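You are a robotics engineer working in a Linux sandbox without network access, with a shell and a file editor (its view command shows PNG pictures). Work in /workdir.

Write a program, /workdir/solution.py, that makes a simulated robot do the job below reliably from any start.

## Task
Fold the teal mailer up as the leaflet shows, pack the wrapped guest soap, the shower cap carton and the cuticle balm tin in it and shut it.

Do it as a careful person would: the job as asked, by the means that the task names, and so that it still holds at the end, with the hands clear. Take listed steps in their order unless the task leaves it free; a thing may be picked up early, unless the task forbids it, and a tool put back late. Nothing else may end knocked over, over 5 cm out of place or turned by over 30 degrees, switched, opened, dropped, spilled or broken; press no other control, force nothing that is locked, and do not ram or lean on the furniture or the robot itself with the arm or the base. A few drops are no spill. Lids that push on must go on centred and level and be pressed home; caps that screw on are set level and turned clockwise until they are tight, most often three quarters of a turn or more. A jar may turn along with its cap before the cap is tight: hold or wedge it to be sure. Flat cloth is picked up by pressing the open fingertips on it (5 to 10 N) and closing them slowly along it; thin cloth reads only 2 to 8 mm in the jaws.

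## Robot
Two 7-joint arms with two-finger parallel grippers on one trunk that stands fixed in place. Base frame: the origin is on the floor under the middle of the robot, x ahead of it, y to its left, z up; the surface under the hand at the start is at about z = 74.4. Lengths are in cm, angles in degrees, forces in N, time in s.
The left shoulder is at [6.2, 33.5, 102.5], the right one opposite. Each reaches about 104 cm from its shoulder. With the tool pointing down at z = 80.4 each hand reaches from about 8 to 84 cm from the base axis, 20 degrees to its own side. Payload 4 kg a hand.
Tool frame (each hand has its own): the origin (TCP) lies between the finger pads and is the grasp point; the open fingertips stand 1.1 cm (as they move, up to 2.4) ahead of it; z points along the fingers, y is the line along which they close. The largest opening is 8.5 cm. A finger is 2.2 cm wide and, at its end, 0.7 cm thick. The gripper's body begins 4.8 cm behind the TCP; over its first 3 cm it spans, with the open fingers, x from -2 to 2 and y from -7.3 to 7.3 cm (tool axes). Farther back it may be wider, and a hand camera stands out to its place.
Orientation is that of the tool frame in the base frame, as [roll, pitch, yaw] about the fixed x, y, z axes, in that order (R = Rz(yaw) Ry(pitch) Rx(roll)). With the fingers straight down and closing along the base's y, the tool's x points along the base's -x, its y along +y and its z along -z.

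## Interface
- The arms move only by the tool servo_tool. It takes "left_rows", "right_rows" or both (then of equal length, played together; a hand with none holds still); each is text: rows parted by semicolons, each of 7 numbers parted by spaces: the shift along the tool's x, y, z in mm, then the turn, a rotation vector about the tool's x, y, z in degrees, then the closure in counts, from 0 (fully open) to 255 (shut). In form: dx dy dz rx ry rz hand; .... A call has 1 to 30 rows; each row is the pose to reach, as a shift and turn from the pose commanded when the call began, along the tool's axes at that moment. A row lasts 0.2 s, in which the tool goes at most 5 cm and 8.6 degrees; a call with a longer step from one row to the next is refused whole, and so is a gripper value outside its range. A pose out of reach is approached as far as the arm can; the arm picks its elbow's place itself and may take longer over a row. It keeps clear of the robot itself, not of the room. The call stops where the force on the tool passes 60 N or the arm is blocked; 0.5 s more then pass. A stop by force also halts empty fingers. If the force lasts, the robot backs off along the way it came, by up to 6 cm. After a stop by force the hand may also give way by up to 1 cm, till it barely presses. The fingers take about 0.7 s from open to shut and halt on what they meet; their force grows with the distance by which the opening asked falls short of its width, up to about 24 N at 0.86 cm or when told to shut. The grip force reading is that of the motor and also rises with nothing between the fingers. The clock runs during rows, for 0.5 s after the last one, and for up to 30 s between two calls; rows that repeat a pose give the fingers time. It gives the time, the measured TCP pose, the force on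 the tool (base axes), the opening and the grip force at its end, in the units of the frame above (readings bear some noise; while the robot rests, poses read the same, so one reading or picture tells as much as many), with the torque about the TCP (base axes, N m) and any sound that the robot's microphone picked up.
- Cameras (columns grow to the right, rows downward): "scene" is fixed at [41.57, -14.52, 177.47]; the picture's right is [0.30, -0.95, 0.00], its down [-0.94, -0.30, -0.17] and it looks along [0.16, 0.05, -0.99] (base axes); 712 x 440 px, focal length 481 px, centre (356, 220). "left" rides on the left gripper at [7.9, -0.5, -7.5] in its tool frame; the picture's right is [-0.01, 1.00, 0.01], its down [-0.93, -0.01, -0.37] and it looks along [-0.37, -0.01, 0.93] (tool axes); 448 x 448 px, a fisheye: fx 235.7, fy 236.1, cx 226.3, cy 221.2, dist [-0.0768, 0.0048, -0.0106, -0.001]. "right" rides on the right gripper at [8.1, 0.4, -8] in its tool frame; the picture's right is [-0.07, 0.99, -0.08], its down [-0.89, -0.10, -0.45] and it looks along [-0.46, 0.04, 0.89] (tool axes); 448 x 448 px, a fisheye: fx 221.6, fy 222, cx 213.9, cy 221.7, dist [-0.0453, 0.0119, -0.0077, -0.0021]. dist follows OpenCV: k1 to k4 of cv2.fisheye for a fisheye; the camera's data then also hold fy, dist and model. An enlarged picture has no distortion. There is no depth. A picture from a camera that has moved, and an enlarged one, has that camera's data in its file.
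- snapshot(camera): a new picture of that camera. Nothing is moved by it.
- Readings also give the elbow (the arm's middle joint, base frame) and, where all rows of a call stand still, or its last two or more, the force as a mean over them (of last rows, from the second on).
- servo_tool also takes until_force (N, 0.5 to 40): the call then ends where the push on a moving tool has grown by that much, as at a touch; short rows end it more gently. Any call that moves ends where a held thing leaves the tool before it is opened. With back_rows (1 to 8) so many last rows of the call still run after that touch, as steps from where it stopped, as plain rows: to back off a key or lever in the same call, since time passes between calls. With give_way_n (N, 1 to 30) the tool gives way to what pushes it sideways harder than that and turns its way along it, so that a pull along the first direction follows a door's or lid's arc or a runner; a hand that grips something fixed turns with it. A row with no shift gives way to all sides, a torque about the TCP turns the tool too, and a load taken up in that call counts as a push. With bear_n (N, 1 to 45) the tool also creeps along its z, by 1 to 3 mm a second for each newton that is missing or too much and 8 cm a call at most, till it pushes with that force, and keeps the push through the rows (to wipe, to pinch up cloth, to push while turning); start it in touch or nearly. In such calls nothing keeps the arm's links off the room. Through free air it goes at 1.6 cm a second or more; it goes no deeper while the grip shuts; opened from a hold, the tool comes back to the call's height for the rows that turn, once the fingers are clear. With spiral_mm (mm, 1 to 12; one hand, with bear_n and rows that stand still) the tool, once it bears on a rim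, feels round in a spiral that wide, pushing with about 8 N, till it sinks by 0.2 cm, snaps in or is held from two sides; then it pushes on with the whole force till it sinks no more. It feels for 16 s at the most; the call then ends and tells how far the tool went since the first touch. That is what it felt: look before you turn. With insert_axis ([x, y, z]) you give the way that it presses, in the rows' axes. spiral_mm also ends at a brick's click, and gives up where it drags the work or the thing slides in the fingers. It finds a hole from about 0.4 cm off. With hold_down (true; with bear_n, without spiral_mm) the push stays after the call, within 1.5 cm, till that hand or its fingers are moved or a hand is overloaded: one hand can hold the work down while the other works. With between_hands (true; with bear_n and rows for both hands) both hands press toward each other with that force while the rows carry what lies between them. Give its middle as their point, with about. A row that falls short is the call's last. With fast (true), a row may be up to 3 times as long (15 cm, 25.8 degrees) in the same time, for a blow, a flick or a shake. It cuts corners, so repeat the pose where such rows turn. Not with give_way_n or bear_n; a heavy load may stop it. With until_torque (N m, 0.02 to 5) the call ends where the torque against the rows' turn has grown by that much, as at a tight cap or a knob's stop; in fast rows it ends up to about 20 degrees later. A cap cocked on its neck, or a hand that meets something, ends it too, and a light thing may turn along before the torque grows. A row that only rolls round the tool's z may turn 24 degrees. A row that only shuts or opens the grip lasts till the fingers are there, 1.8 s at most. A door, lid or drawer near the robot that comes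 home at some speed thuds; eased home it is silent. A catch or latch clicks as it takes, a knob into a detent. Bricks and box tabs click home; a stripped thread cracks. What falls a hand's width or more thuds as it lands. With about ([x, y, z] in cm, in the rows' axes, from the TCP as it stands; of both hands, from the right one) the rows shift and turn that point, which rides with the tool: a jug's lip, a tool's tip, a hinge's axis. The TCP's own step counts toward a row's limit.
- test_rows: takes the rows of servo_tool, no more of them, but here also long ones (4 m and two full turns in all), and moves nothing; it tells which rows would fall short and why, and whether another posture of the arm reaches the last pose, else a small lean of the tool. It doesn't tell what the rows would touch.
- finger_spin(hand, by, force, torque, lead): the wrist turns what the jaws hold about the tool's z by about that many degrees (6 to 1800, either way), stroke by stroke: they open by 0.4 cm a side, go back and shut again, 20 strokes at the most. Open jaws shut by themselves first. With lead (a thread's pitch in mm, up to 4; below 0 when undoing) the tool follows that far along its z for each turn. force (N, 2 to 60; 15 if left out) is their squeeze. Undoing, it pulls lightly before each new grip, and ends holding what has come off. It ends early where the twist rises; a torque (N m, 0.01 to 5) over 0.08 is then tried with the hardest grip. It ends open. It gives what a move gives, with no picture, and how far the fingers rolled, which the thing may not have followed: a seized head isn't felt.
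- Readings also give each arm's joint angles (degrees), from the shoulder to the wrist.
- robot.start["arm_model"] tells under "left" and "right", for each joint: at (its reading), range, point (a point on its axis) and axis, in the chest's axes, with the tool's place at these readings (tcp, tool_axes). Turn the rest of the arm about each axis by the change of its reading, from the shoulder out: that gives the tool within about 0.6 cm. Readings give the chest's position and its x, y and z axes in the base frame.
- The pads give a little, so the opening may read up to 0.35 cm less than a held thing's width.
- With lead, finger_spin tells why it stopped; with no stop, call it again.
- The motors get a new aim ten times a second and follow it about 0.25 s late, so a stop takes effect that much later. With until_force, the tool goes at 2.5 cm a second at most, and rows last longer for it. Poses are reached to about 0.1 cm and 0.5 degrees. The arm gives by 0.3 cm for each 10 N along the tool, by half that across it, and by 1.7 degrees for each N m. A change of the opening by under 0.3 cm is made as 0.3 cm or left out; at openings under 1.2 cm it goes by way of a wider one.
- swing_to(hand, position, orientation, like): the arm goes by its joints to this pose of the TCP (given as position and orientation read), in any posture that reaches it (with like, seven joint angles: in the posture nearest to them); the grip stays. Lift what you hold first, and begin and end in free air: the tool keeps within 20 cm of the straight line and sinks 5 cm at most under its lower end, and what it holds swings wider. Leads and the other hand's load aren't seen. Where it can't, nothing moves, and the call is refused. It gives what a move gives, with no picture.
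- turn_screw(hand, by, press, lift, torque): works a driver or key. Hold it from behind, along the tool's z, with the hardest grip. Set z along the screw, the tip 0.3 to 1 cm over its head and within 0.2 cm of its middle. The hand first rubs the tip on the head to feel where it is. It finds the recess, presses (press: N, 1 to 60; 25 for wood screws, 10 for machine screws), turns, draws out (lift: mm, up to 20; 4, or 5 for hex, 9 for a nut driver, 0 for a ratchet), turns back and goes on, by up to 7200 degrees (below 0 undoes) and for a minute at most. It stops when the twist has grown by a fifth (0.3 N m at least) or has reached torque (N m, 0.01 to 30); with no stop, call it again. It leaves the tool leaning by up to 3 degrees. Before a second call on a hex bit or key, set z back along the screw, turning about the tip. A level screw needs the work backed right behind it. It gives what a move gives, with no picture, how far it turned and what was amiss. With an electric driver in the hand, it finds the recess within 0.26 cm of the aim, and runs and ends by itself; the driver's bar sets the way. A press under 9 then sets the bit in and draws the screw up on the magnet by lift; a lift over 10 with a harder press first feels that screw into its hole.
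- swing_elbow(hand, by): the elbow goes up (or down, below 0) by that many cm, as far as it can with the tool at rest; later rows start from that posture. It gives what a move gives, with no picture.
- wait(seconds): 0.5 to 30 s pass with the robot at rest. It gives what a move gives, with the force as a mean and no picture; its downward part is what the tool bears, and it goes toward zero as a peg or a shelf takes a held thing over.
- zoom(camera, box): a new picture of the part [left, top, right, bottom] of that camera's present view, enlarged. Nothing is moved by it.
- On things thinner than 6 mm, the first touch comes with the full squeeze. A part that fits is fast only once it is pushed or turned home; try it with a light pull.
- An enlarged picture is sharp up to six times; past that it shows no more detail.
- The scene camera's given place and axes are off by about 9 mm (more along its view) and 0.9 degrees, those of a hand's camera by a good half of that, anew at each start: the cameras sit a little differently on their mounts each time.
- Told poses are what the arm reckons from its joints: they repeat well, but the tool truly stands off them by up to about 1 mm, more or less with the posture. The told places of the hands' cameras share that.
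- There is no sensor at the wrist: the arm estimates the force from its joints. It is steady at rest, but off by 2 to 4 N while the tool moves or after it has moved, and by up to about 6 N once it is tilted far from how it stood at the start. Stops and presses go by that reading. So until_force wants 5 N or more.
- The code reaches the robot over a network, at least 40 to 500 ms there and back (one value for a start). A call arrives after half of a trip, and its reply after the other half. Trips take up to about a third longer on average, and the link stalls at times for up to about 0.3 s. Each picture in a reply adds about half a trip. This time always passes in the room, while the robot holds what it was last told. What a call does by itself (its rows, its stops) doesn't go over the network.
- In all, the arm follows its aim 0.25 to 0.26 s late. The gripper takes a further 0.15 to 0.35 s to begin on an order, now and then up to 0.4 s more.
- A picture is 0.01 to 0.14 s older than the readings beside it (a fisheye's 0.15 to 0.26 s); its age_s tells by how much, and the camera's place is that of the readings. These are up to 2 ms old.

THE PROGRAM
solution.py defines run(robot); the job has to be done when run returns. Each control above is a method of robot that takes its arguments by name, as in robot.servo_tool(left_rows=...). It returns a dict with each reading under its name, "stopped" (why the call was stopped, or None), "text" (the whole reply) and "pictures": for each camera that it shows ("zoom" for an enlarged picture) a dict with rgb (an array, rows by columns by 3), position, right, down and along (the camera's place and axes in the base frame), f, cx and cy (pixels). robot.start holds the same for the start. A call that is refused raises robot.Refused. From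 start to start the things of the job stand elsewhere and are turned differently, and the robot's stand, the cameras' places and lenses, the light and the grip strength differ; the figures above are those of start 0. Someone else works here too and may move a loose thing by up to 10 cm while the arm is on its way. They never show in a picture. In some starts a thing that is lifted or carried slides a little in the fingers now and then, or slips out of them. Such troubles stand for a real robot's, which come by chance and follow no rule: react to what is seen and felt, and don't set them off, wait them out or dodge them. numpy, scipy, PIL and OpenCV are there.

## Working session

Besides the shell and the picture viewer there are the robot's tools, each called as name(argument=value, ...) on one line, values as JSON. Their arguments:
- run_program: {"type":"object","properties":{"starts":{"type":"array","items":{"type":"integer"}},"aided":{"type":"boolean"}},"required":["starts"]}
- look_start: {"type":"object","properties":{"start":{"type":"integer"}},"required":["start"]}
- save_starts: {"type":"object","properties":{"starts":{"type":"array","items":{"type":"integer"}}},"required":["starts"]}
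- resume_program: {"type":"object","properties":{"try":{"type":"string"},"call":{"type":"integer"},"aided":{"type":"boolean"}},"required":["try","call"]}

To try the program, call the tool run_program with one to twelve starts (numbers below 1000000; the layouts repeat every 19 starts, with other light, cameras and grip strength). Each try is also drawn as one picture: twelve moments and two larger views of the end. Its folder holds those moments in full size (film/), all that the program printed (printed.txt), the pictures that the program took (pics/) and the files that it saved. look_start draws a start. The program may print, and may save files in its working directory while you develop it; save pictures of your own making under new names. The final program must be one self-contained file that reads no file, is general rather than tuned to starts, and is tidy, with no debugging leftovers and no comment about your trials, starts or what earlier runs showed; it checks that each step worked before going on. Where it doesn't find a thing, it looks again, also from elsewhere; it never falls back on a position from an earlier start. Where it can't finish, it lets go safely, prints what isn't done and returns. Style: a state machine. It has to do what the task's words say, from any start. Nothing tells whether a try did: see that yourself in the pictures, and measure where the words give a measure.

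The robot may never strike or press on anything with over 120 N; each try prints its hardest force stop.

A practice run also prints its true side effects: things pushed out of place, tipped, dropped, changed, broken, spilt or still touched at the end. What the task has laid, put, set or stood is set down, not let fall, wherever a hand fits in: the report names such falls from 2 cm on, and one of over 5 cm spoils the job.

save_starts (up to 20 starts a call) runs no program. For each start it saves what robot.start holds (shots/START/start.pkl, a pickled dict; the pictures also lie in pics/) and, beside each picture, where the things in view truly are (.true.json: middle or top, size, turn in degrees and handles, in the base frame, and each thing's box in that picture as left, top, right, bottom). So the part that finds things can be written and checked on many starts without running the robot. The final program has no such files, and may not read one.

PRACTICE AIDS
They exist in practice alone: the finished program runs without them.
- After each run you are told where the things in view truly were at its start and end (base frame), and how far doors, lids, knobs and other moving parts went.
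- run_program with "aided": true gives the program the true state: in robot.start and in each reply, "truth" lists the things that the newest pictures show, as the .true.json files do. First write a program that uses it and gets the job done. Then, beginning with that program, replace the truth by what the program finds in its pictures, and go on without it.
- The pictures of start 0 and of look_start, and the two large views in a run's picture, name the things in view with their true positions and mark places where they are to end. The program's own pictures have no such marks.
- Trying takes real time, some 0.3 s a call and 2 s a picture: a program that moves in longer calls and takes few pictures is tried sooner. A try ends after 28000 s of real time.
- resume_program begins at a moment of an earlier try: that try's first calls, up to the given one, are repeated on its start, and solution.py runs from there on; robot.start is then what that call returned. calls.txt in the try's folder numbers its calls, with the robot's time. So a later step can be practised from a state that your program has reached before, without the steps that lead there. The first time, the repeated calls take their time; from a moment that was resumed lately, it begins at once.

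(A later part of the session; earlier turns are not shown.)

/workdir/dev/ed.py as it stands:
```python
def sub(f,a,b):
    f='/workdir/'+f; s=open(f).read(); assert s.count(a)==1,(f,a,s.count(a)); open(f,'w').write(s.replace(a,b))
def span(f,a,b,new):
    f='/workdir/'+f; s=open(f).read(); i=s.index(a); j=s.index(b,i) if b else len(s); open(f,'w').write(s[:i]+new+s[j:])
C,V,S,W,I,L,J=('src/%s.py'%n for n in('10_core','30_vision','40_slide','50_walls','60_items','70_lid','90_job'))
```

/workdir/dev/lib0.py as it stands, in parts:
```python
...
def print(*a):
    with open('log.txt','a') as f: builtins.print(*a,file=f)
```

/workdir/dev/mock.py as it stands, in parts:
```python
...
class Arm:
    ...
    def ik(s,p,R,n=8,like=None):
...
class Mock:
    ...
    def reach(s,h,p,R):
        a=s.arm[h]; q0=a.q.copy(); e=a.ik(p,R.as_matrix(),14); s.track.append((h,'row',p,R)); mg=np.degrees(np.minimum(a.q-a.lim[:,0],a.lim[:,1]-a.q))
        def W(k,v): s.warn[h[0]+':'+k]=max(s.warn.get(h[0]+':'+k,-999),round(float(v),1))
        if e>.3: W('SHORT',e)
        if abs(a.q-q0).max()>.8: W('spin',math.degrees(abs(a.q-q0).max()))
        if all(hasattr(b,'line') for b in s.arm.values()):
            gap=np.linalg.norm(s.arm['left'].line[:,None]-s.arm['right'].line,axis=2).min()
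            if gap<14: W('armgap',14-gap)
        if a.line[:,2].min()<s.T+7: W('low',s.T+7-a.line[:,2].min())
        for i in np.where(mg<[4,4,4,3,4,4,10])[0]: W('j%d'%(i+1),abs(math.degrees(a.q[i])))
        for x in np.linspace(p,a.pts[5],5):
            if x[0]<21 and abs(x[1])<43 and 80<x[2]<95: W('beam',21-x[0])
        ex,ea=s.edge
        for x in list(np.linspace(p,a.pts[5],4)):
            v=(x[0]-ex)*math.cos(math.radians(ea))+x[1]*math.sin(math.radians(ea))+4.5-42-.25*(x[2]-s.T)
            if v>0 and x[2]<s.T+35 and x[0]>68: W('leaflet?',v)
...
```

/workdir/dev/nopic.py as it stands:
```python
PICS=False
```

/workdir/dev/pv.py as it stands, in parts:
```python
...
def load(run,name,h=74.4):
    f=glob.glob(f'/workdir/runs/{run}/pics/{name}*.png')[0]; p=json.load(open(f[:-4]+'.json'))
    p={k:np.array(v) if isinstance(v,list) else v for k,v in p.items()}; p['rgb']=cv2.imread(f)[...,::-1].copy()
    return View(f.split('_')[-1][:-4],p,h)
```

```bash
cd /workdir/dev && python3 - <<'E'
from ed import *
sub('dev/mock.py',"        if a.line[:,2].min()<s.T+7","        if abs(a.line[:,1]).max()>58: W('wide',abs(a.line[:,1]).max())\n        if a.line[:,2].min()<s.T+7")
E
sed -n 155p mock.py | cut -c230-; time ./MA "11 17" "quiet=1" nopic.py; ./MS
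```

```text
## 11.txt 3 aside 2 slides
back over  WARN {'r:j4': 142.0}
back up  WARN {'r:j4': 142.2}
behind  WARN {'r:wide': 64.3}
back ear  WARN {'r:wide': 63.0}
front ear  WARN {'r:wide': 67.1}
behind  WARN {'l:wide': 64.3}
back ear  WARN {'l:wide': 63.0}
front ear  WARN {'l:wide': 67.1}
under  WARN {'l:wide': 72.9}
raised  WARN {'l:wide': 70.5}
fit  WARN {'l:wide': 68.5}
upright  WARN {'r:wide': 67.6}
held  WARN {'r:wide': 63.4}
raised  WARN {'l:wide': 68.8}
rolled  WARN {'l:wide': 58.5}
side  WARN {'r:wide': 63.3, 'l:wide': 67.0}
fit  WARN {'l:wide': 65.6}
== bend_side_up  WARN {'r:wide': 67.7}
under  WARN {'r:wide': 72.7}
raised  WARN {'r:wide': 70.5}
fit  WARN {'r:wide': 68.7}
raised  WARN {'r:wide': 69.0}
rolled  WARN {'r:wide': 59.6}
side  WARN {'r:wide': 67.1}
== pack  WARN {'r:wide': 64.3}
wings taken  WARN {'l:wide': 61.5, 'r:wide': 61.6}
shut llw=88 low=91 lwt=89 l=95 rbe=89 rfe=90 riw=92 rlw=87 row=90 rwt=89 tf=84 wra[ 3.3 -1.7 1.1] -3 sho[-5.2 -1.7 1.1] -6 cut[-0.8 -1.7 1.1] 45  
shut_lid: the lid has not stayed shut
SETBACK the lid has not stayed shut |M[-0.1 -0.3 0.1] -0 0 bw=86 fw=84 lbe=89 lfe=89 liw=92 llw=87 low=90 lwt=89 l=95 rbe=89 rfe=90 riw=92 rlw=87 row=90 rwt=89 tf=84
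shut llw=88 low=91 lwt=89 l=95 rbe=89 rfe=89 riw=92 rlw=87 row=90 rwt=89 tf=84 wra[ 3.1 -2.1 1.1] -4 sho[-5.3 -2.1 1.1] -7 cut[-1. -2.1 1.1] 45  
shut_lid: the lid has not stayed shut
SETBACK the lid has not stayed shut |M[-0.1 -0.2 0.1] -0 0 bw=87 fw=84 lbe=89 lfe=89 liw=92 llw=87 low=90 lwt=89 l=95 rbe=89 rfe=89 riw=92 rlw=87 row=90 rwt=89 tf=84
shut llw=88 low=91 lwt=89 l=95 rbe=89 rfe=89 riw=92 rlw=87 row=90 rwt=89 tf=84 wra[ 3.1 -2. 1.1] -4 sho[-5.4 -2. 1.1] -7 cut[-1. -2. 1.1] 44  
shut_lid: the lid has not stayed shut
SETBACK the lid has not stayed shut |M[-0.1 -0.2 0.1] -0 0 bw=88 fw=84 lbe=89 lfe=89 liw=92 llw=87 low=90 lwt=89 l=95 rbe=89 rfe=89 riw=92 rlw=87 row=90 rwt=89 tf=84
shut llw=88 low=91 lwt=89 l=95 rbe=89 rfe=89 riw=92 rlw=87 row=90 rwt=89 tf=84 wra[ 3.1 -2. 1.1] -4 sho[-5.3 -2. 1.1] -7 cut[-1. -2. 1.1] 45  
shut_lid: the lid has not stayed shut
SETBACK the lid has not stayed shut |M[-0.1 -0.2 0.1] 0 0 bw=88 fw=84 lbe=89 lfe=89 liw=92 llw=87 low=90 lwt=89 l=95 rbe=89 rfe=89 riw=92 rlw=87 row=90 rwt=89 tf=84
Not done: shutting the mailer.
## 17.txt 4 aside 1 slides
behind  WARN {'l:wide': 64.3}
back ear  WARN {'l:wide': 63.0}
front ear  WARN {'l:wide': 67.1}
behind  WARN {'r:wide': 64.2}
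back ear  WARN {'r:wide': 63.0}
front ear  WARN {'r:wide': 67.1}
under  WARN {'r:wide': 72.7}
raised  WARN {'r:wide': 70.3}
fit  WARN {'r:wide': 68.2}
upright  WARN {'l:wide': 67.6}
held  WARN {'l:wide': 63.5}
raised  WARN {'r:wide': 68.6}
rolled  WARN {'r:wide': 58.4}
side  WARN {'l:wide': 63.5, 'r:wide': 67.0}
fit  WARN {'r:wide': 65.9}
== bend_side_up  WARN {'l:wide': 67.8}
under  WARN {'l:wide': 72.6}
raised  WARN {'l:wide': 70.3}
fit  WARN {'l:wide': 68.4}
raised  WARN {'l:wide': 68.8}
rolled  WARN {'l:wide': 59.3}
side  WARN {'l:wide': 66.9}
== pack  WARN {'l:wide': 64.3}
wings taken  WARN {'l:wide': 61.6, 'r:wide': 61.5}
shut llw=88 low=91 lwt=89 l=95 rbe=89 rfe=90 riw=92 rlw=87 row=90 rwt=89 tf=83 wra[ 3.8 -1. 1.1] 1 sho[-5.6 -1.2 1.1] -1 cut[-1.2 -1.5 1. ] 80  
real	1m50.288s
user	3m24.651s
sys	0m0.596s
```

```bash
cd /workdir/dev && sed -n 155p mock.py | cut -c225-; grep -E "^fit" /tmp/ml/11.txt | tail -4 | cut -c1-150;  python3 - <<'E'
import pickle
t=pickle.load(open('/tmp/track.pkl','rb'))
print(len(t),set(x[1] for x in t if x[0]))
print([x[1].strip()[:18] for x in t if x[0] is None and x[1].startswith('==')])
st=pickle.load(open('/workdir/shots/11/start.pkl','rb')); print(st['arm_model']['right']['range'])
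E
ls /workdir/dev
```

```text
fit |M[-0.1 -0.3 0.1] -0.0 bw=86 fw=84 lbe=89 lfe=89 liw=92 llw=87 low=90 lwt=89 l=95 rbe=89 rfe=90 riw=92 rlw=87 row=90 rwt=89 tf=84  >> l.pad0/lwt:4
fit |M[-0.1 -0.2 0.1] -0.2 bw=87 fw=84 lbe=89 lfe=89 liw=92 llw=87 low=90 lwt=89 l=95 rbe=89 rfe=89 riw=92 rlw=87 row=90 rwt=89 tf=84  >> l.pad0/lwt:4
fit |M[-0.1 -0.2 0.1] -0.1 bw=88 fw=84 lbe=89 lfe=89 liw=92 llw=87 low=90 lwt=89 l=95 rbe=89 rfe=89 riw=92 rlw=87 row=90 rwt=89 tf=84  >> l.pad0/lwt:4
fit |M[-0.1 -0.2 0.1] 0.2 bw=88 fw=84 lbe=89 lfe=89 liw=92 llw=87 low=90 lwt=89 l=95 rbe=89 rfe=89 riw=92 rlw=87 row=90 rwt=89 tf=84  >> l.pad0/lwt:4 
2682 {'row', 'swing'}
['== survey', '== make_room', '== make_room', '== make_room', '== make_room', '== slide_to_edge', '== slide_to_edge', '== slide_to_edge', '== raise_front_wal', '== raise_back_wall', '== turn_ears_in', '== turn_ears_in', '== bend_side_up', '== stand_walls_up', '== roll_side_in', '== end_bracing', '== bend_side_up', '== roll_side_in', '== pack', '== pack', '== pack', '== pack', '== turn_wings_in', '== bend_tuck_flap', '== shut_lid', '== shut_lid', '== shut_lid', '== shut_lid']
[[-175.0, 175.0], [-126.0, 126.0], [-175.0, 175.0], [2.0, 145.0], [-175.0, 175.0], [-117.0, 117.0], [-175.0, 175.0]]
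B
F
G
K
KK
L
M
MA
MS
P
R
SD
all.py
all0.png
all1.png
debug.py
e1.py
e2.py
e3.py
e4.py
e5.py
e6.py
e7.py
e8.py
e_side.py
ed.py
f1.py
geo.py
lay.png
leaf.png
lib0.py
mock.py
nopic.py
ortho.png
ortho.py
outline.py
pv.py
r1.py
tv.py
v.png
```

```bash
cd /workdir/dev && cp /tmp/track.pkl /tmp/track11.pkl && grep -o "s.track.append((hand[^;]*" mock.py; cat > KR <<'E'
#!/usr/bin/env python3
"""KR track hand : replays the IK of a replica track with other park postures"""
import sys,pickle,os; os.environ['OMP_NUM_THREADS']='1'; sys.path.insert(0,'/workdir/dev')
import mock,numpy as np
np.set_printoptions(precision=0,suppress=True,linewidth=200)
T=pickle.load(open(sys.argv[1],'rb')); H=sys.argv[2]
st=pickle.load(open('/workdir/shots/11/start.pkl','rb'))
UP=np.array([-17,18,-7,95,-20,72,88.]);OUT=np.array([-57,38,-77,93,17,71,51.])
def replay(like):
    a=mock.Arm(st['arm_model'][H],np.array(st['chest position'])); res=[]; cur=[]; name=''
    for e in T:
        if e[0] is None:
            if cur: res.append((name+'/'+e[1].strip()[:10],np.array(cur))); cur=[]
            if e[1].startswith('=='): name=e[1][3:14].strip()
        elif e[0]==H:
            if e[1]=='swing':
                lk=np.array(e[4] if len(e)>4 else OUT,float); lk=like if abs(lk-OUT).max()<1 else lk
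                a.q=np.radians(lk); a.ik(e[2],e[3].as_matrix(),60,np.radians(lk))
            else:
                q0=a.q.copy(); err=a.ik(e[2],e[3].as_matrix(),14); q=np.degrees(a.q)
                cur.append([abs(a.line[:,1]).max(),err*10,np.degrees(abs(a.q-q0).max()),abs(q[0]),-q[1],abs(q[2]),q[3],abs(q[4]),abs(q[5]),abs(q[6])])
    return res
R=[replay(np.array(eval(x),float)) for x in sys.argv[3:]]
print('wide err spin j1 -j2 j3 j4 j5 j6 j7')
for rows in zip(*R):
    if any(r[1][:,0].max()>54 or r[1][:,1].max()>3 or r[1][:,2].max()>40 for r in rows): print('%-23s'%rows[0][0],' | '.join(' '.join('%3d'%v for v in r[1].max(0)) for r in rows))
E
chmod +x KR; ./KR /tmp/track11.pkl right OUT UP;  ./KR /tmp/track11.pkl left OUT UP
```

```text
s.track.append((hand,'swing',*s.cmd[hand][:2]))
wide err spin j1 -j2 j3 j4 j5 j6 j7
survey/T 73.57 [3        52   0  55  54 -22  69  93  18  87  80 |  41   0  68  39 -15  16  95  23  85  90
make_room/item wrapp     55   0  48  56 -25  76  95  22  79  49 |  42   0  64  15 -16  11  96  20  76  87
make_room/item showe     54   0   5  50 -41  73  93  51  74  80 |  39   0   4  14 -22   9  94  17  66 108
make_room/fit            54   0  17  56 -33  74  93  49  79  74 |  41   0  24  13 -16   8  95  21  72 104
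raise_front/over         54   0  12  54 -33  76 135  36  66  47 |  38   0  10  46 -16  45 134  26  68  84
raise_back_/back over    55   0  11  54 -32  79 142  55  67  81 |  38   0  10  15 -18  54 140  55  68 142
raise_back_/== turn_ea   58   0  19  57 -43  90 117  59  80  61 |  41   0  16  12 -14  18 118  61  75 130
turn_ears_i/behind       64   0   8  54 -45  75  93  26  65  85 |  50   0   9  27 -24  24  95  44  68 134
turn_ears_i/back ear     62   0   8  44 -55  72 120  28  45  83 |  59   0  25  38 -60  79 120  74  52 158
turn_ears_i/front ear    67   0  18  53 -22  76 131  33  42  73 |  60  31  27  39 -21  79 131  90  50 175
turn_ears_i/== turn_ea   54   0   5  53 -39  76 111  37  65  49 |  38   0   6  15 -18  23 112  32  66 101
bend_side_u/under        41   0   8  18 -39  49 136  51  45  39 |  54   0  10  32 -43  57 135  34  27 108
bend_side_u/raised       36   0   4  17 -39  15 136  51  45  39 |  54   0   5  32 -48  57 135  28  27 107
bend_side_u/== stand_w   56   0  13  57 -38  81 111  42  77  61 |  41   0  14  12 -15  21 112  34  73 103
stand_walls/upright      67   0   8  57 -45  80  98  23  66  94 |  53   0   8  32 -22  30  99  57  70 151
stand_walls/held         63   0   0  45 -96  74  97  23  34  86 |  50   0   0  26 -69  30  98  57  49 152
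roll_side_i/side         63   0   0  45 -96  74  97  23  34  86 |  50   0   0  25 -69  30  98  57  49 152
end_bracing/== bend_si   67   0   6  54 -92  78  98  23  46  86 |  53   0   5  33 -62  30  99  57  61 151
bend_side_u/under        72   0   7  72 -73  76 127  18  43  80 |  57   0   8  42 -47  25 128 101  60 140
bend_side_u/raised       70   0   4  62 -71  68 133  22  25  34 |  53   0   5  35 -45  21 134 127  48 118
bend_side_u/fit          68   0  64  65 -14  66 133  22  68  62 |  51   0  74  38 -10  21 134 121  71 119
roll_side_i/raised       69   0   8  66 -37  75 133  14  64  46 |  50   0  10  31 -17  17 134 125  68 119
roll_side_i/rolled       59   0  13  41 -37  64 133  98  31  65 |  40   0   7  57 -34  25 134 171  47 132
roll_side_i/side         67   0  14  66 -33  65 141  69  45  36 |  44   0  12  85 -30  50 143 175  69 129
roll_side_i/== pack      64   0  41  67 -30  92 130  32  76  35 |  44   0  57  23 -10  35 133  86  77  97
pack/fit                 53   0  55  55 -35  86  97  47  86 110 |  41   0  56  26 -19  39  98  21  72 139
pack/fit                 53   0  56  56 -36  87  96  48  87 109 |  41   0  56  32 -20  45  96  25  72 137
turn_wings_/wings take   55   0  12  56 -38  76  95  43  91  50 |  41   0  12  17 -18   8  96  20  84  87
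bend_tuck_f/tuck taken   66   0  34  71  -9  74 132 168  84 164 |  46   0  25  62  -6  44 133  85  79  89
bend_tuck_f/tuck bent    65   0   5  51 -88  80 111  34  33  67 |  46   0   7  18 -61  15 112  88  82 131
bend_tuck_f/tuck free    68   0   4  58 -102  78 108  13  30  63 |  49   0   6  23 -69  15 110  87  81 126
shut_lid/tuck under      69   0  55  62 -25  76 113  17  71 137 |  48   0  68  51 -15  28 115  78  78 110
shut_lid/fit             54   0  84  55 -25  73  94  16  84 119 |  41   0 100  35 -18  20  95  21  86 100
shut_lid/rim             55   0   0  56 -38  76  94  17  69  50 |  41   0   0  16 -18   7  95  20  71  87
shut_lid/fit             53   0  85  55 -24  73  94  15  84 118 |  41   0 101  35 -18  20  95  21  86 100
shut_lid/rim             55   0   0  56 -38  76  94  17  69  50 |  41   0   0  16 -18   7  95  20  71  87
shut_lid/fit             53   0  85  55 -24  73  94  15  84 118 |  41   0 100  35 -18  20  95  21  86  99
shut_lid/rim             55   0   0  56 -38  76  94  17  69  50 |  41   0   0  16 -18   7  95  20  71  87
shut_lid/fit             53   0  85  55 -24  73  94  15  84 118 |  41   0 101  35 -18  20  95  21  86  99
wide err spin j1 -j2 j3 j4 j5 j6 j7
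survey/seen T [54        54 281  81  53 -17 113  98  62 117 175 |  40 281  81  40 -17 113  98  62 117 175
make_room/fit            56   0  27  57 -29  81 100  32  77  46 |  41   0  42  23 -15   7 101  20  72  87
make_room/item wrapp     55   0  48  56 -25  76  95  22  79  49 |  42   0  64  15 -16  11  96  20  76  87
make_room/item cutic     54   0   6  60 -29  73 117  27  66  45 |  49   0   5  16 -18  16 118  19  68  82
make_room/== make_ro     54   0   7  61 -30  39 123  41  40  10 |  52   0   7  25 -24  16 124  16  35  48
make_room/fit            54   0  52  58 -23  76 118  27  73  50 |  48   0  68  14 -14  16 119  22  72  89
slide_to_ed/slid         54   0   9  51 -15  73 140  47  76  61 |  39   0  12  36 -14  43 141  43  69  85
slide_to_ed/== slide_t   51   0  61  53 -14  66 130  16  73  59 |  41   0  72  37 -12  43 132  29  76  97
slide_to_ed/slid         54   0   5  55 -27  74 125  45  68  47 |  40   0   6  15 -18  18 126  18  69  83
slide_to_ed/== slide_t   53   0  39  55 -24  71 116  24  74  55 |  41   0  51  14 -15  18 118  24  74  91
raise_front/over         54   0   6  55 -35  73 112  15  68  54 |  41   0   7  15 -18  15 113  42  70  80
raise_back_/fit          51   0  76  52 -24  65 109   8  74  59 |  41   0  86  11 -18  17 110  32  75  90
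raise_back_/back over    54   0   7  50 -39  71  93  16  65  42 |  39   0   8  13 -21   6  94  44  68  78
raise_back_/back up      56   0   4  43 -52  50  89   5  54   9 |  47   0   4  15 -41   1  91  44  64  38
raise_back_/fit          54   0  45  56 -25  74  93  14  70  52 |  44   0  57  14 -15   4  95  33  72  88
raise_back_/== turn_ea   54   0   7  54 -39  76 117  40  64  50 |  38   0   7  15 -18  27 117  36  65 107
turn_ears_i/== turn_ea   54   0  11  56 -35  76 111  37  76  62 |  41   0  14  12 -15  21 112  35  73 104
turn_ears_i/behind       64   0   8  54 -45  75  93  26  65  85 |  50   0   9  27 -24  24  95  44  68 133
turn_ears_i/back ear     62   0   8  44 -55  72 120  28  45  83 |  59   0  25  38 -61  79 120  74  52 158
turn_ears_i/front ear    67   0  18  53 -22  76 131  33  42  73 |  60  39  27  39 -21  79 131  90  50 175
bend_side_u/under        72   0   7  72 -38  76 127  14  64  46 |  55   0   7  37 -17  13 128 101  68 113
bend_side_u/raised       70   0   4  62 -69  66 133  17  24  29 |  50   0   5  31 -44  16 134 124  53 115
bend_side_u/fit          68   0  59  65 -15  66 133  17  69  59 |  49   0  72  32 -10  15 134 119  72 116
bend_side_u/== stand_w   54   0   5  53 -39  76 111  37  65  49 |  38   0   6  15 -18  23 112  32  66 101
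roll_side_i/raised       68   0   7  66 -45  67 133  30  29  38 |  57   0  12  45 -31  31 134 131  35 127
roll_side_i/rolled       58   0  31  45 -35  61 133 108  29  72 |  45   0   8  57 -34  30 134 175  40 141
roll_side_i/side         67   0  16  66 -30  65 141  64  37  31 |  45   0  12  85 -30  50 143 175  69 131
end_bracing/fit          65   0  36  69 -42 102 131  43  83  31 |  44   0  47  22 -10  35 133  87  77  98
end_bracing/== bend_si   54   0   6  53 -39  76 112  37  64  50 |  38   0   6  14 -19  23 113  33  65 104
bend_side_u/under        55   0   8  34 -49  59 120  46  20  47 |  52   0  12  31 -43  52 121  34  19 122
bend_side_u/raised       55   0   4  34 -49  59 120  46  11  47 |  52   0   6  31 -43  52 121  35  11 122
pack/fit                 54   0  12  56 -36  78 118  38  76  63 |  41   0  14  13 -15  26 119  37  72 105
pack/item cutic          54   0   5  73 -24  75 126  28  68  47 |  52   0   5  25 -14  16 128  19  70  83
pack/gripped 11          54   0   6  57 -36  33 122  42  32   8 |  52   0   6  25 -31  13 124  17  27  50
pack/fit                 54   0   6  56 -36  61 122  60  56  72 |  52   0   4  24 -31  19 123  21  35 105
pack/fit                 54   0  57  56 -37  88  97  48  87 109 |  41   0  57  24 -19  37  97  19  71 141
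turn_wings_/fit          54   0  11  56 -33  76 119  37  75  62 |  41   0  14  15 -15  26 119  37  73 105
turn_wings_/wings take   55   0  12  56 -38  76  93  43  93  51 |  41   0  12  17 -18   8  94  20  85  87
turn_wings_/wings in     34   0  42  49 -32  53 123 121  77 167 |  33   0  12  72 -34  43 124  12  67  66
bend_tuck_f/rim          54   0  30  63  -7  73 132 171  83 165 |  41   0  23  58  -6  40 133  29  72  92
shut_lid/fit             54   0  13  56 -29  73  93  39  74  56 |  41   0  18  13 -15  11  95  21  72  93
shut_lid/rim             55   0   7  56 -38  76  93  39  70  53 |  41   0   5  16 -18  11  95  20  71  91
shut_lid/fit             54   0  13  56 -29  73  93  39  74  56 |  41   0  18  13 -15  11  95  21  72  92
shut_lid/rim             55   0   6  56 -38  76  93  39  70  53 |  41   0   5  16 -18  11  95  20  71  91
shut_lid/fit             54   0  13  56 -29  73  93  39  74  56 |  41   0  18  13 -15  11  95  21  72  92
shut_lid/rim             55   0   6  56 -38  76  93  39  70  53 |  41   0   5  16 -18  11  95  20  71  91
shut_lid/fit             54   0  13  56 -29  73  93  39  74  56 |  41   0  18  13 -15  11  95  21  72  92
```

```bash
cd /workdir/dev && sed -i "s/s.track.append((hand,'swing',\*s.cmd\[hand\]\[:2\]))/s.track.append((hand,'swing',*s.cmd[hand][:2],like))/" mock.py && ./KR /tmp/track11.pkl right "[-48,28,-55,94,5,68,62]" "[-42,23,-42,94,-2,68,69]" "[-35,20,-30,94,-8,68,76]" | grep -E "turn_ears|bend_side|stand_w|roll_s|end_b|wide" ; ./KR /tmp/track11.pkl left "[-48,28,-55,94,5,68,62]" "[-42,23,-42,94,-2,68,69]" "[-35,20,-30,94,-8,68,76]" | grep -E "turn_ears|bend_side|stand_w|roll_s|end_b|wide"
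```

```text
wide err spin j1 -j2 j3 j4 j5 j6 j7
turn_ears_i/behind       61   0   9  49 -36  61  94   6  63  99 |  59   0   9  43 -31  52  94   7  63 108 |  57   0   9  37 -27  43  94  20  65 117
turn_ears_i/back ear     60   0   8  41 -61  60 120  18  42  98 |  58   0   8  39 -66  56 120  30  42 109 |  57   0   8  36 -68  64 120  40  44 120
turn_ears_i/front ear    64   0  21  50 -21  63 131  13  38  93 |  62   0  21  46 -21  56 131  26  39 107 |  58   0  21  42 -21  63 131  39  41 122
stand_walls/upright      65   0   8  52 -34  66  98   1  64 106 |  63   0   8  48 -29  58  98  16  65 119 |  61   0   8  44 -26  51  98  31  66 131
stand_walls/held         62   0   0  42 -89  64  97   0  32 106 |  60   0   0  40 -84  57  97  15  33 119 |  58   0   0  36 -79  50  98  30  36 132
roll_side_i/side         62   0   0  42 -89  64  97   0  32 106 |  60   0   0  40 -84  57  97  15  33 119 |  58   0   0  36 -79  50  97  30  36 132
end_bracing/== bend_si   66   0   6  51 -82  66  98   0  44 106 |  64   0   6  48 -77  58  98  16  45 119 |  61   0   6  44 -71  51  98  31  49 131
bend_side_u/under        71   0   9  70 -67  66 127  41  42  99 |  71   0  16  66 -62  71 127  61  43 112 |  67   0  20  60 -56  47 128 107  47 127
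bend_side_u/raised       70   0   4  63 -80  78 133  43  33  63 |  71   0   4  65 -89  86 133  63  42  85 |  65   0   4  55 -50  50 133 139  30 135
bend_side_u/fit          69   0  70  64 -11  76 133  51  69  74 |  71   0  71  65 -11  84 133  76  69  91 |  70  20  44  68 -47 139 133 137 117 175
roll_side_i/raised       69   0   9  65 -27  74 133  38  63  61 |  70   0  13  64 -23  84 133  61  63  81 |  61   0  14  54 -20  44 133 137  65 134
roll_side_i/rolled       62   0   6  45 -54  75 133  85  58  63 |  64   0   5  46 -65  84 133  80  74  65 |  47   0   9  57 -34  36 134 175  37 145
roll_side_i/side         67   0   9  66 -50  73 140  71  72  51 |  69   0  15  67 -62  86 140  71  87  84 |  44   0  12  85 -30  50 143 175  69 131
roll_side_i/== pack      62   0  46  64 -14  64 130  31  68  66 |  57   0  51  58 -11  52 131  68  69  77 |  44   0  57  23 -10  35 133  86  77  97
wide err spin j1 -j2 j3 j4 j5 j6 j7
turn_ears_i/behind       61   0   9  49 -36  61  93   6  63  99 |  59   0   9  43 -31  52  94   7  63 108 |  57   0   9  37 -27  43  94  20  65 117
turn_ears_i/back ear     60   0   8  41 -61  60 120  18  42  98 |  58   0   8  39 -66  56 120  30  42 109 |  57   0   8  36 -68  64 120  40  44 120
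turn_ears_i/front ear    64   0  21  50 -21  63 131  13  38  93 |  62   0  21  46 -21  56 131  26  39 107 |  58   0  21  42 -21  63 131  39  41 122
bend_side_u/under        72   0   9  70 -28  66 127  39  63  63 |  71   0  18  66 -23  72 127  65  64  91 |  65   0  15  57 -20  41 128 104  65 123
bend_side_u/raised       70   0   4  63 -80  77 133  42  32  61 |  71   0   4  65 -90  87 133  66  44  89 |  63   0   5  52 -49  45 133 136  32 132
bend_side_u/fit          69   0  67  64 -12  75 133  49  69  73 |  71  20  43  68 -47 139 133 136 117 175 |  62   0  69  59 -11  52 133 131  69 132
roll_side_i/raised       69   0   8  66 -41  69 133  25  26  57 |  69   0   9  65 -38  74 133  37  29  68 |  70   0  12  64 -36  81 133  53  36  78
roll_side_i/rolled       61   0   7  43 -44  69 133  90  43  62 |  62   0   6  45 -53  75 133  85  57  63 |  64   0   5  46 -62  81 133  81  70  64
roll_side_i/side         67   0  11  66 -39  66 141  71  58  45 |  67   0   9  66 -49  73 140  70  71  50 |  68   0  12  66 -58  82 140  70  83  68
end_bracing/fit          63   0  33  65 -21  76 131  16  70  50 |  62   0  36  65 -15  64 131  29  68  65 |  61   0  40  63 -12  60 131  56  69  74
bend_side_u/under        54   0   9  33 -47  57 120  23  17  69 |  54   0  10  32 -46  56 120  10  16  82 |  53   0  11  32 -45  55 120   8  17  94
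bend_side_u/raised       54   0   4  33 -46  57 120  23   9  69 |  54   0   5  32 -45  56 120  10   9  82 |  53   0   5  32 -45  55 120   9   9  94
```

```bash
cd /workdir/dev && python3 - <<'E'
s=open('KR').read()
s=s.replace("def replay(like):","def replay(like,d=(0,0,0)):\n    like=np.array(like,float)")
s=s.replace("err=a.ik(e[2],e[3].as_matrix(),14)","err=a.ik(e[2]+np.array(d)*np.clip((97-e[2][2])/10,0,1),e[3].as_matrix(),14)")
s=s.replace("replay(np.array(eval(x),float))","eval('replay(%s)'%x)")
open('KR','w').write(s)
E
./KR /tmp/track11.pkl right "OUT,(0,8,0)" "OUT,(0,15,0)" "OUT,(6,10,0)" | grep -E "turn_ears|bend_side|stand_w|roll_s|end_b|wide"
```

```text
wide err spin j1 -j2 j3 j4 j5 j6 j7
turn_ears_i/behind       60   0   9  54 -45  75  94  27  65  80 |  58   0  10  54 -45  75  94  28  65  75 |  59   0   9  54 -45  75  93  25  65  82
turn_ears_i/back ear     58   0   9  35 -55  71 116  28  37  78 |  52   0   8  26 -54  70 111  28  31  73 |  54   0   8  28 -56  73 104  26  45  81
turn_ears_i/front ear    62   0  17  44 -25  74 124  34  39  66 |  57   0  15  45 -29  71 115  34  41  60 |  59   0  13  37 -31  75 112  32  48  68
turn_ears_i/== turn_ea   54   0   8  53 -39  76 106  37  65  49 |  54   0  11  53 -39  76 105  36  65  49 |  54   0   9  53 -39  76 101  36  65  49
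bend_side_u/== stand_w   55   0  13  57 -37  81 105  42  77  61 |  55   0  13  57 -37  80 102  42  77  61 |  55   0  13  57 -37  80  99  41  77  62
stand_walls/upright      65   0   9  57 -45  79  99  24  66  90 |  62   0   9  57 -45  80  97  24  66  87 |  63   0   9  57 -45  82  94  21  66  92
stand_walls/held         58   0   0  35 -96  73  98  24  24  82 |  52   0   0  26 -95  73  96  25  17  79 |  54   0   0  29 -97  76  85  22  31  84
roll_side_i/side         58   0   0  35 -96  73  98  24  24  82 |  52   0   0  26 -95  73  96  25  17  79 |  54   0   0  29 -97  76  84  22  31  84
end_bracing/== bend_si   63   0   5  45 -91  77  99  24  35  82 |  59   0   5  37 -91  76 100  24  26  78 |  60   0   4  38 -92  79  87  22  40  84
bend_side_u/under        70   0   7  62 -75  75 130  19  31  76 |  66   0   6  52 -76  74 132  20  35  72 |  67   0   6  55 -74  77 121  17  37  77
bend_side_u/raised       65   0   4  50 -74  71 133  26  37  31 |  59   0   4  37 -76  73 132  29  44  27 |  62   0   4  44 -70  70 122  27  26  29
bend_side_u/fit          64   0  66  54 -13  70 132  31  68  66 |  59   0  68  46 -12  72 133  39  68  71 |  60   0  66  48 -13  66 122  29  68  67
roll_side_i/raised       63   0   8  63 -37  75 133  16  64  46 |  58   0  10  63 -37  75 133  19  64  46 |  60   0   7  63 -37  75 123  16  64  46
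roll_side_i/side         60   0  14  48 -35  60 137  85  47  49 |  52   0  14  45 -38  58 137  95  52  58 |  56   0  24  86 -34  57 126  59  24  28
roll_side_i/== pack      59   0  41  65 -27  88 134  28  74  39 |  58   0  40  64 -25  86 134  25  73  41 |  61   0  42  66 -33  96 125  35  78  31
```

```bash
cd /workdir && cat src/60_items.py
```

```text
# ----------------------------------------------------------------- the items

GRIP_HEIGHT, CARRY_HEIGHT = 0.45, 2.6


def hand_for(point):
    return 'left' if point[1] > 0 else 'right'


def reaching(hand, tip, heading, width):
    """Fingers down at that spot, leaning no more than the arm's reach asks for."""
    toward = bearing(SHOULDER[hand] - tip)
    for lean in sorted(range(-30, 46, 3), key=abs):
        pose = Pose(tip, attitude(heading, lean, toward), width)
        if pose.in_reach(hand):
            return pose
    raise Setback('an item lies out of reach')


def choose_grip(hand, item, place, table, obstacles):
    """The heading and opening that keep the fingers clear of other things and the wrist off its stop."""
    def cost(grip):
        heading, width = grip
        fingers = [place.origin + compass(heading + turn) * (width / 2 + 1.3) for turn in (-90, 90)]
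        room = min([norm((finger - middle)[:2]) - radius for finger in fingers for middle, radius in obstacles] + [1.5])
        twist = wrap(heading - bearing(place.origin - SHOULDER[hand]) + 25 * OUTWARD[hand])
        depth = table.local(place.origin + compass(heading) * 10)[0]
        return abs(twist) / 60 + 5 * (abs(twist) > 125) + 3 * (width > item.width) - 2 * room + max(0, depth - 38)

    if item.length == item.width:
        return min([(heading, item.width) for heading in range(0, 360, 15)], key=cost)
    return min([(place.yaw + 90 * k, item.length if k % 2 else item.width) for k in range(4)], key=cost)


def pick(arms, eyes, item, place, table, obstacles):
    """Looks from close by till the item is where it was last seen, then lifts it. Gives hand and heading."""
    hand, steady = hand_for(place.origin), False
    for attempt in range(7):
        heading, width = choose_grip(hand, item, place, table, obstacles)
        opening = min(width + 2.2, WIDE_OPEN)
        over = place.origin + (Z * 2.5 - compass(heading) * 4 if steady else Z * (9 + attempt) - compass(heading + 50 * attempt) * 6)
        arms.move(hand, reaching(hand, over, heading, WIDE_OPEN))
        x, y, z = place.origin
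        views, points = eyes.look(hand), grid(z, 0.2, (x - 17, x + 17), (y - 17, y + 17))
        expected = np.linalg.norm(points - place.origin, axis=2) < 2.5
        found = find_item(views, item, points, 0.2) or find_item(views, item, points, 0.2, expected)
        dbg_item(item, found)  #D
        was_steady, steady = steady, found is not None
        if found is not None:
            moved, place = norm(found.origin - place.origin), found
            if was_steady and moved < 1.2:
                break
    else:
        raise Setback('the %s is not to be found from close by' % item.name)
    heading = heading if item.length == item.width else wrap(place.yaw, heading, 90)
    grip = reaching(hand, place.origin - Z * ITEM_HEIGHT, heading, opening)
    grip = grip.raised(max(GRIP_HEIGHT, grip.resting(Z).tip[2] - grip.tip[2] + 0.1))
    arms.move(hand, grip.raised(3.5), grip.raised(2.5))
    if arms.move(hand, grip, step=0.5, until_force=9):
        raise Setback('a finger came down on something beside the %s' % item.name)
    arms.move(hand, grip.opened(width + 1), grip.opened(width + 0.2))
    for short in (0.4, 0.75, 1.1, 1.45):
        arms.move(hand, *[grip.opened(width - short)] * 4)
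        if arms.squeeze(hand) > 3.5:
            break
    dbg(JOB, 'gripped %.1f' % arms.squeeze(hand))  #D
    arms.move(hand, arms.aim[hand].raised(CARRY_HEIGHT), step=1, carrying=True)
    check_load(arms, hand)
    return hand, heading


def has_item(arms, hand):
    return arms.width(hand) > 1.5 and arms.squeeze(hand) > 1.5 and arms.aim[hand].width > 1.5


def check_load(arms, hand):
    if not has_item(arms, hand):
        raise Setback('the hand has come away empty')


def set_down(arms, hand, pose):
    """Lowers what the hand holds till it lies, and opens the fingers a little."""
    check_load(arms, hand)
    arms.move(hand, pose, step=0.5, until_force=8, carrying=True)
    arms.move(hand, *[arms.aim[hand].opened(min(arms.width(hand) + 1.3, WIDE_OPEN))] * 4)


def put_aside(arms, hand, heading, spot):
    pose = reaching(hand, spot, heading, arms.aim[hand].width)
    sag = 3 * norm(pose.axes[2, :2] - arms.aim[hand].axes[2, :2])
    pose = pose.raised(arms.aim[hand].tip[2] - CARRY_HEIGHT - spot[2] + sag)
    arms.move(hand, pose.raised(CARRY_HEIGHT), step=3, carrying=True)
    set_down(arms, hand, pose)
    arms.move(hand, arms.aim[hand].backed(8))


def bring_beside(arms, hand, box):
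    """Carries the item low and wide of the lid to the box's side, and turns it the way it goes in."""
    frame, held = box.mirrored(-OUTWARD[hand]), arms.aim[hand]
    u, v, z = frame.local(held.tip)
    beside = frame.pose((26, 1, z + 3 * norm(held.axes[2, :2])), 225, width=held.width)
    clear = [held.shifted(frame.direction(26 - u, 0, 0))] if u < 26 else []
    arms.move(hand, *clear, beside, step=3, carrying=True)


def put_in_box(arms, hand, box, across):
    """Sets the item down near the middle of the box, the only place where the open hand fits in."""
    side, held = -OUTWARD[hand], arms.aim[hand]
    height = held.tip[2] - CARRY_HEIGHT - box.origin[2] + CARD

    def pose(u, v, z, heading=267):
        return box.mirrored(side).pose((u, v, z), heading, width=held.width)

    check_load(arms, hand)
    arms.move(hand, pose(17, -2, height + 7.4, 250), pose(across * side, -0.6, height + 7.4), carrying=True)
    if arms.move(hand, pose(across * side, -0.6, height + 1.2), until_force=9, carrying=True):
        raise Setback('the way down into the box is not free')
    set_down(arms, hand, pose(across * side, -0.6, height))
    dbg(JOB, 'set down', box)  #D
    arms.move(hand, arms.aim[hand].raised(2.6))


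def push_along(arms, hand, box, item, start):
    """Shut fingers push an item from there toward its end of the box."""
    way, axes = np.sign(item.slot), arms.aim[hand].axes
    behind, end = start - way * (arms.aim[hand].width / 2 + 1.1), item.slot - way * (item.width / 2 + 1.3)
    arms.move(hand, *[Pose(box.point(behind, -0.6, 3.4), axes)] * 5)
    if not arms.move(hand, Pose(box.point(behind, -0.6, 0.7), axes), step=0.5, until_force=8):
        arms.move(hand, Pose(box.point(end, -0.6, 0.7), axes), step=0.6)
    arms.move(hand, Pose(box.point(start / 2, -0.6, 4), axes), step=1.5)
    dbg(JOB, 'pushed', box)  #D


def intrusion(points, table, box):
    """How far points lie within the room that the blank and the hands need for the folding."""
    points, work = np.asarray(points)[..., :2], work_place(table, SIDES_AHEAD)
    stops = [frame.point(0, 4, 0)[:2] for frame in (box, edge_place(table)[0], work_place(table, BACK_AHEAD))]
    track = np.vstack([np.linspace(a, b, 8) for a, b in zip(stops, stops[1:])])
    swept = 28.5 - np.linalg.norm(points[..., None, :] - track, axis=-1).min(-1)
    beside = np.minimum(42 - np.abs(points[..., 1]), 10 - np.abs(points[..., 0] - work.origin[0] + 4))
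    return np.maximum(np.maximum(swept, beside), 0)


def spot_aside(views, table, box, place, others):
    """The nearest bare place on the table that is out of the way, or None."""
    hand, points = hand_for(place.origin), grid(table.origin[2], 1.0)

    def distance(point):
        return np.linalg.norm((points - point)[..., :2], axis=2)

    bare = (seen_as(views, 'table', points) + seen_as(views, 'teal', points) > 0.5) | (distance(place.origin) < 5.5)
    room = np.min([distance_inside(closed(np.uint8(bare)))] + [distance(other) - 4 for other in others], axis=0)
    depth = table.local(points)[..., 0]
    cost = distance(place.origin) + 5 * np.maximum(8 - room, 0) + 8 * intrusion(points - Y * 1.5 * OUTWARD[hand], table, box)
    cost[(room < 4) | (depth < 8) | (depth > 32) | (np.abs(distance(SHOULDER[hand]) - 48) > 18)
         | (np.abs(points[..., 1] * OUTWARD[hand] - 35) > 20)] = np.inf
    return points.reshape(-1, 3)[cost.argmin()] if np.isfinite(cost.min()) else None
```

```bash
cd /workdir && cat dev/pv.py && cat src/30_vision.py
```

```text
import sys,json,glob,pickle; sys.path[:0]=['/workdir','/workdir/dev']
from solution import *
def load(run,name,h=74.4):
    f=glob.glob(f'/workdir/runs/{run}/pics/{name}*.png')[0]; p=json.load(open(f[:-4]+'.json'))
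    p={k:np.array(v) if isinstance(v,list) else v for k,v in p.items()}; p['rgb']=cv2.imread(f)[...,::-1].copy()
    return View(f.split('_')[-1][:-4],p,h)


# -------------------------------------------------------------------- seeing

class View:
    """One picture with its camera, and which of its pixels show teal card or the bare table."""

    def __init__(self, camera, picture, height):
        self.camera, self.picture = camera, picture
        self.remount(np.zeros(6))
        red, green, blue = np.log(cv2.GaussianBlur(np.float32(picture['rgb']), (0, 0), 0.8) + 12).transpose(2, 0, 1)
        colour = np.dstack([red - green, blue - green, green])
        self.inside = np.float32(cv2.erode(np.uint8(green > 3), np.ones((3, 3))))
        glare = red > math.log(251 + 12)
        self.colour = colour - self._table_colour(colour, height)
        red, blue, light = self.colour.transpose(2, 0, 1)
        red[glare] = np.maximum(red[glare], 0)
        limit = np.clip(0.62 * np.median(np.append(red[red < -0.42], [-0.78] * 500)), -0.5, -0.34)
        self.teal = closed(np.uint8((red < limit) | (light < -0.5) & (red < -0.36)))
        red, blue = cv2.blur(red, (3, 3)), cv2.blur(blue, (3, 3))
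        shade = np.clip(blue, 0.8 * np.minimum(light, 0), 0)
        self.table = np.uint8((np.hypot(red, blue - shade) < 0.075) & (light > -0.7))
        self.edge_distance = distance_inside(1 - self.teal) - distance_inside(self.teal)

    def _table_colour(self, colour, height):
        samples = self.sample(colour, grid(height, 1.5, (44, 72), (-45, 45))).reshape(-1, 3)
        samples = samples[(samples[:, 0] > -0.3) & (samples[:, 2] > 4.2)]
        if not len(samples):
            return np.median(colour, axis=(0, 1))
        alike = np.linalg.norm(samples[::5, None, :2] - samples[:, :2], axis=2) < 0.04
        warmth = np.exp(6 * (samples[::5, 0] - samples[::5, 1]))
        return np.median(samples[alike[np.argmax(alike.sum(1) * warmth)]], axis=0)

    def remount(self, error):
        """Corrects the told place and axes by a shift and a turn in the camera's own axes."""
        told = np.column_stack([self.picture[axis] for axis in ('right', 'down', 'along')])
        self.position, self.axes = self.picture['position'] + told @ error[:3], told @ rotation(error[3:])

    def project(self, points):
        x, y, z = np.moveaxis((points - self.position) @ self.axes, -1, 0)
        if self.picture.get('model') == 'fisheye':
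            radius = np.hypot(x, y) + 1e-9
            angle = np.arctan2(radius, z)
            scale = angle * np.polyval([*self.picture['dist'][::-1], 1], np.minimum(angle, 1.2) ** 2) / radius
        else:
            scale = 1 / np.maximum(z, 1)
        f, fy = self.picture['f'], self.picture.get('fy', self.picture['f'])
        return np.stack([self.picture['cx'] + f * scale * x, self.picture['cy'] + fy * scale * y], -1)

    def sample(self, image, points):
        """What the image holds at a two-dimensional array of points; zero outside the picture."""
        return cv2.remap(image, np.float32(self.project(points)), None, cv2.INTER_LINEAR)

    def pixel_size(self, point):
        return norm(point - self.position) / self.picture['f']

    def off_edge(self, points):
        """How far outside the teal each point appears, in cm; below zero where it is inside."""
        pixels = np.moveaxis(self.project(points), -1, 0)[::-1]
        size = np.linalg.norm(points - self.position, axis=-1) / self.picture['f']
        return map_coordinates(self.edge_distance, pixels, output=float, order=1, cval=99) * size

    def drawn(self, polygons):
        mask = np.zeros_like(self.teal)
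        for polygon in polygons:
            cv2.fillPoly(mask, [np.int32(self.project(polygon) * 8)], 1, shift=3)
        return closed(mask)

    def on_rim(self, polygons):
        """Which dots of these outlines lie on their common silhouette."""
        dots = np.vstack(polygons)[None]
        mask = closed(self.drawn(polygons), 2 * math.ceil(0.4 / self.pixel_size(dots[0, 0])) + 1)
        return ((self.sample(distance_inside(mask), dots) < 1.0) & (self.sample(self.inside, dots) > 0.9))[0]


def closed(mask, size=3):
    return cv2.morphologyEx(mask, cv2.MORPH_CLOSE, np.ones((size, size), np.uint8))


def distance_inside(mask):
    return np.maximum(cv2.distanceTransform(mask, cv2.DIST_L2, 5) - 0.5, 0)


def grid(height, pitch, xs=(15, 95), ys=(-75, 75)):
    x, y = np.meshgrid(np.arange(*xs, pitch), np.arange(*ys, pitch), indexing='ij')
    return np.dstack([x, y, np.full_like(x, height)])


def rim_distances(views, box, shape):
    polygons = outlines(box, shape)
    return np.concatenate([view.off_edge(np.vstack(polygons)[view.on_rim(polygons)]) for view in views])


def match(views, box, shape):
    """The share of the mailer's silhouette that the pictures bear out."""
    distances = rim_distances(views, box, shape)
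    return np.sum(np.abs(distances) < 0.4) / max(len(distances), 50)


def fit_mailer(views, box, shape, creases=(), free_height=False, mounts=None, widths=(0.8, 0.3, 0.15)):
    """Fits the mailer's place to the edges of the teal, and with it creases or the cameras' mounts."""
    cameras = list(mounts or ())
    spread = np.concatenate([MOUNT_SPREAD * (2 if camera == 'scene' else 1) for camera in cameras] + [[]])
    start = np.concatenate([box.origin, [box.yaw], [shape.get(name, 0) for name in creases], 0 * spread])
    spread = np.concatenate([[99, 99, 99 if free_height else 1e-3, 99], [15] * len(creases), spread])

    def unpack(values):
        values = start + values
        if cameras:
            mounts.update(zip(cameras, values[4 + len(creases):].reshape(-1, 6)))
            for view in views:
                view.remount(mounts[view.camera])
        return Frame(values[:3], values[3]), {**shape, **dict(zip(creases, values[4:]))}

    def residuals(values, rims, width):
        dots = np.vstack(outlines(*unpack(values)))
        off = np.concatenate([view.off_edge(dots[rim]) for view, rim in zip(views, rims)])
        return np.concatenate([off / np.hypot(off, width), values / spread])

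    values = np.zeros(len(start))
    for width in widths:
        polygons = outlines(*unpack(values))
        rims = [view.on_rim(polygons) for view in views]
        values = least_squares(residuals, values, args=(rims, width), ftol=1e-4, max_nfev=25).x
    fitted, shape = unpack(values)
    return Frame(fitted.origin if free_height else (*fitted.origin[:2], box.origin[2]), wrap(fitted.yaw)), shape


MOUNT_SPREAD = vec(0.3, 0.3, 0.4, 0.35, 0.35, 0.35)


def search_mailer(views, guess, shape, reach, turn, **options):
    """Tries places and turns all round the guess and refines the best of them."""
    shifts = grid(0, 2.0, (-reach, reach + 1), (-reach, reach + 1)).reshape(-1, 1, 3)
    trials = []
    for yaw in guess.yaw + np.arange(-turn, turn + 1, 10):
        polygons = outlines(Frame(guess.origin, yaw), shape)
        dots = np.vstack(polygons)
        costs = np.hstack([np.minimum(np.abs(view.off_edge(dots[view.on_rim(polygons)][::3] + shifts)), 2.5)
                           for view in views]).mean(1)
        trials.append((costs.min(), Frame(guess.origin + shifts[costs.argmin(), 0], yaw)))
    trials.sort(key=lambda trial: trial[0])
    fits = [fit_mailer(views, box, shape, widths=(2, 0.8, 0.3), **options) for _, box in trials[:3]]
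    return max(fits, key=lambda fit: match(views, *fit))


def likeliest_angle(views, box, shape, crease, angles):
    """The angle at which the mailer covers most teal and least table; the expected one if none stands out."""
    def merit(angle):
        polygons = outlines(box, {**shape, crease: angle})
        area = sum(np.sum(view.drawn(polygons) * (view.teal * 1.1 - view.table - 0.1)) * view.pixel_size(box.origin) ** 2
                   for view in views)
        return area - 0.04 * abs(angle - shape.get(crease, 0))

    return max(angles, key=merit)


def seen_as(views, kind, points):
    """Where any of the views shows that kind of surface."""
    return np.max([view.sample(np.float32(getattr(view, kind)), points) for view in views], axis=0)


def find_table(views, height):
    """A frame on the table's near edge, straight ahead of the robot, with x into the table."""
    yaws, strength = range(-25, 26), []
    for yaw in yaws:
        strip = grid(height, 0.5, (16, 56), (-50, 50)) @ rotation(Z * yaw).T
        steps = []
        for view in views:
            colour = cv2.blur(view.sample(np.float32(view.colour), strip), (5, 3))
            top = cv2.blur(seen_as([view], 'table', strip) * (colour[..., 2] > -0.35), (1, 5))
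            step = np.minimum(np.linalg.norm((colour[3:-2] - colour[:-5]) * (2, 2, 1), axis=2), 0.3)
            steps.append(step * top[5:] * seen_as([view], 'inside', strip)[:-5])
        strength.append(np.mean(steps, axis=(0, 2)))
    strength = np.array(strength)
    innermost = np.flatnonzero(strength.max(0) > 0.75 * strength.max())[-1]
    strength[:, :max(0, innermost - 3)] = 0
    yaw, place = np.unravel_index(strength.argmax(), strength.shape)
    DBG['edge'] = strength.max()  #D
    if strength.max() < 0.025:
        raise Setback("the table's edge is not in sight")
    return Frame(((16.75 + 0.5 * place) / cos(yaws[yaw]), 0, height), yaws[yaw])


Item = namedtuple('Item', 'name length width mark tint slot')
ITEM_HEIGHT = 1.7
ITEMS = (Item('wrapped guest soap', 6.6, 4.2, (2.5, 4.2), (0, 1), 5.1),
         Item('shower cap carton', 6.0, 3.6, (6.0, 3.6), (-1.2, 0), -5.4),
         Item('cuticle balm tin', 4.0, 4.0, (3.2, 3.2), (1, 0), -0.3))


def find_item(views, item, points, pitch, within=None):
    """The middle and long direction of an item, by its coloured mark on a grid of points; or None."""
    size = math.ceil(6 / pitch)
    x, y = np.mgrid[-size:size + 1, -size:size + 1] * pitch

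    def mean(image, where):
        return cv2.filter2D(image, -1, np.float32(where / where.sum()), borderType=cv2.BORDER_CONSTANT)

    best = (0.1, None)
    for view in views:
        red, blue, light = view.colour.transpose(2, 0, 1)
        tint = item.tint[0] * red + item.tint[1] * (blue - 1.5 * np.maximum(np.abs(red) - 0.1, 0))
        tint = view.sample(np.float32(np.maximum(tint, 0) * (light > -0.9) * (1 - view.teal)), points)
        ring = np.abs(np.hypot(x, y) - 5) < 1
        table, teal = (mean(seen_as([view], kind, points), ring) for kind in ('table', 'teal'))
        lies_free = (table > 0.25) & (table + teal > 0.55) if within is None else within
        for angle in range(0, 180, 10) if item.length > item.width else [0]:
            along, across = x * cos(angle) + y * sin(angle), y * cos(angle) - x * sin(angle)
            a, b = np.abs(along) - item.mark[0] / 2, np.abs(across) - item.mark[1] / 2
            ends, sides = (a > 0) & (a < 1) & (b < 0), (b > 0) & (b < 1) & (a < 0)
            around = [mean(tint, strip & (way * sign > 0)) for strip, way in ((ends, along), (sides, across)) for sign in (1, -1)]
            score = (mean(tint, (a < 0) & (b < 0)) - (np.max(around, axis=0) + np.mean(around, axis=0)) / 2) * lies_free
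            if score.max() > best[0]:
                best = score.max(), points.reshape(-1, 3)[score.argmax()], angle, tint
    DBG['score'] = best[0]  #D
    if best[1] is None:
        return None
    _, middle, angle, tint = best
    slope = np.dot(np.dstack(np.gradient(cv2.GaussianBlur(tint, (0, 0), 0.3 / pitch))), (1, 1j))
    slope = slope[np.linalg.norm(points - middle, axis=2) < max(item.mark) / 2 + 0.7]
    return Frame(middle, wrap(np.angle(np.sum(slope ** 4 / (np.abs(slope) ** 2 + 1e-9)), deg=True) / 4, angle, 90))


class Eyes:
    """Takes pictures and corrects them by what is known of the cameras' mounts."""

    def __init__(self, robot):
        self.robot, self.height = robot, SURFACE
        self.mounts = {camera: np.zeros(6) for camera in ('scene', *HANDS)}

    def look(self, *cameras):
        self.robot.wait(seconds=0.5)
        views = [View(camera, self.robot.snapshot(camera=camera)['pictures'][camera], self.height) for camera in cameras]
        for view in views:
            view.remount(self.mounts[view.camera])
        return views
```

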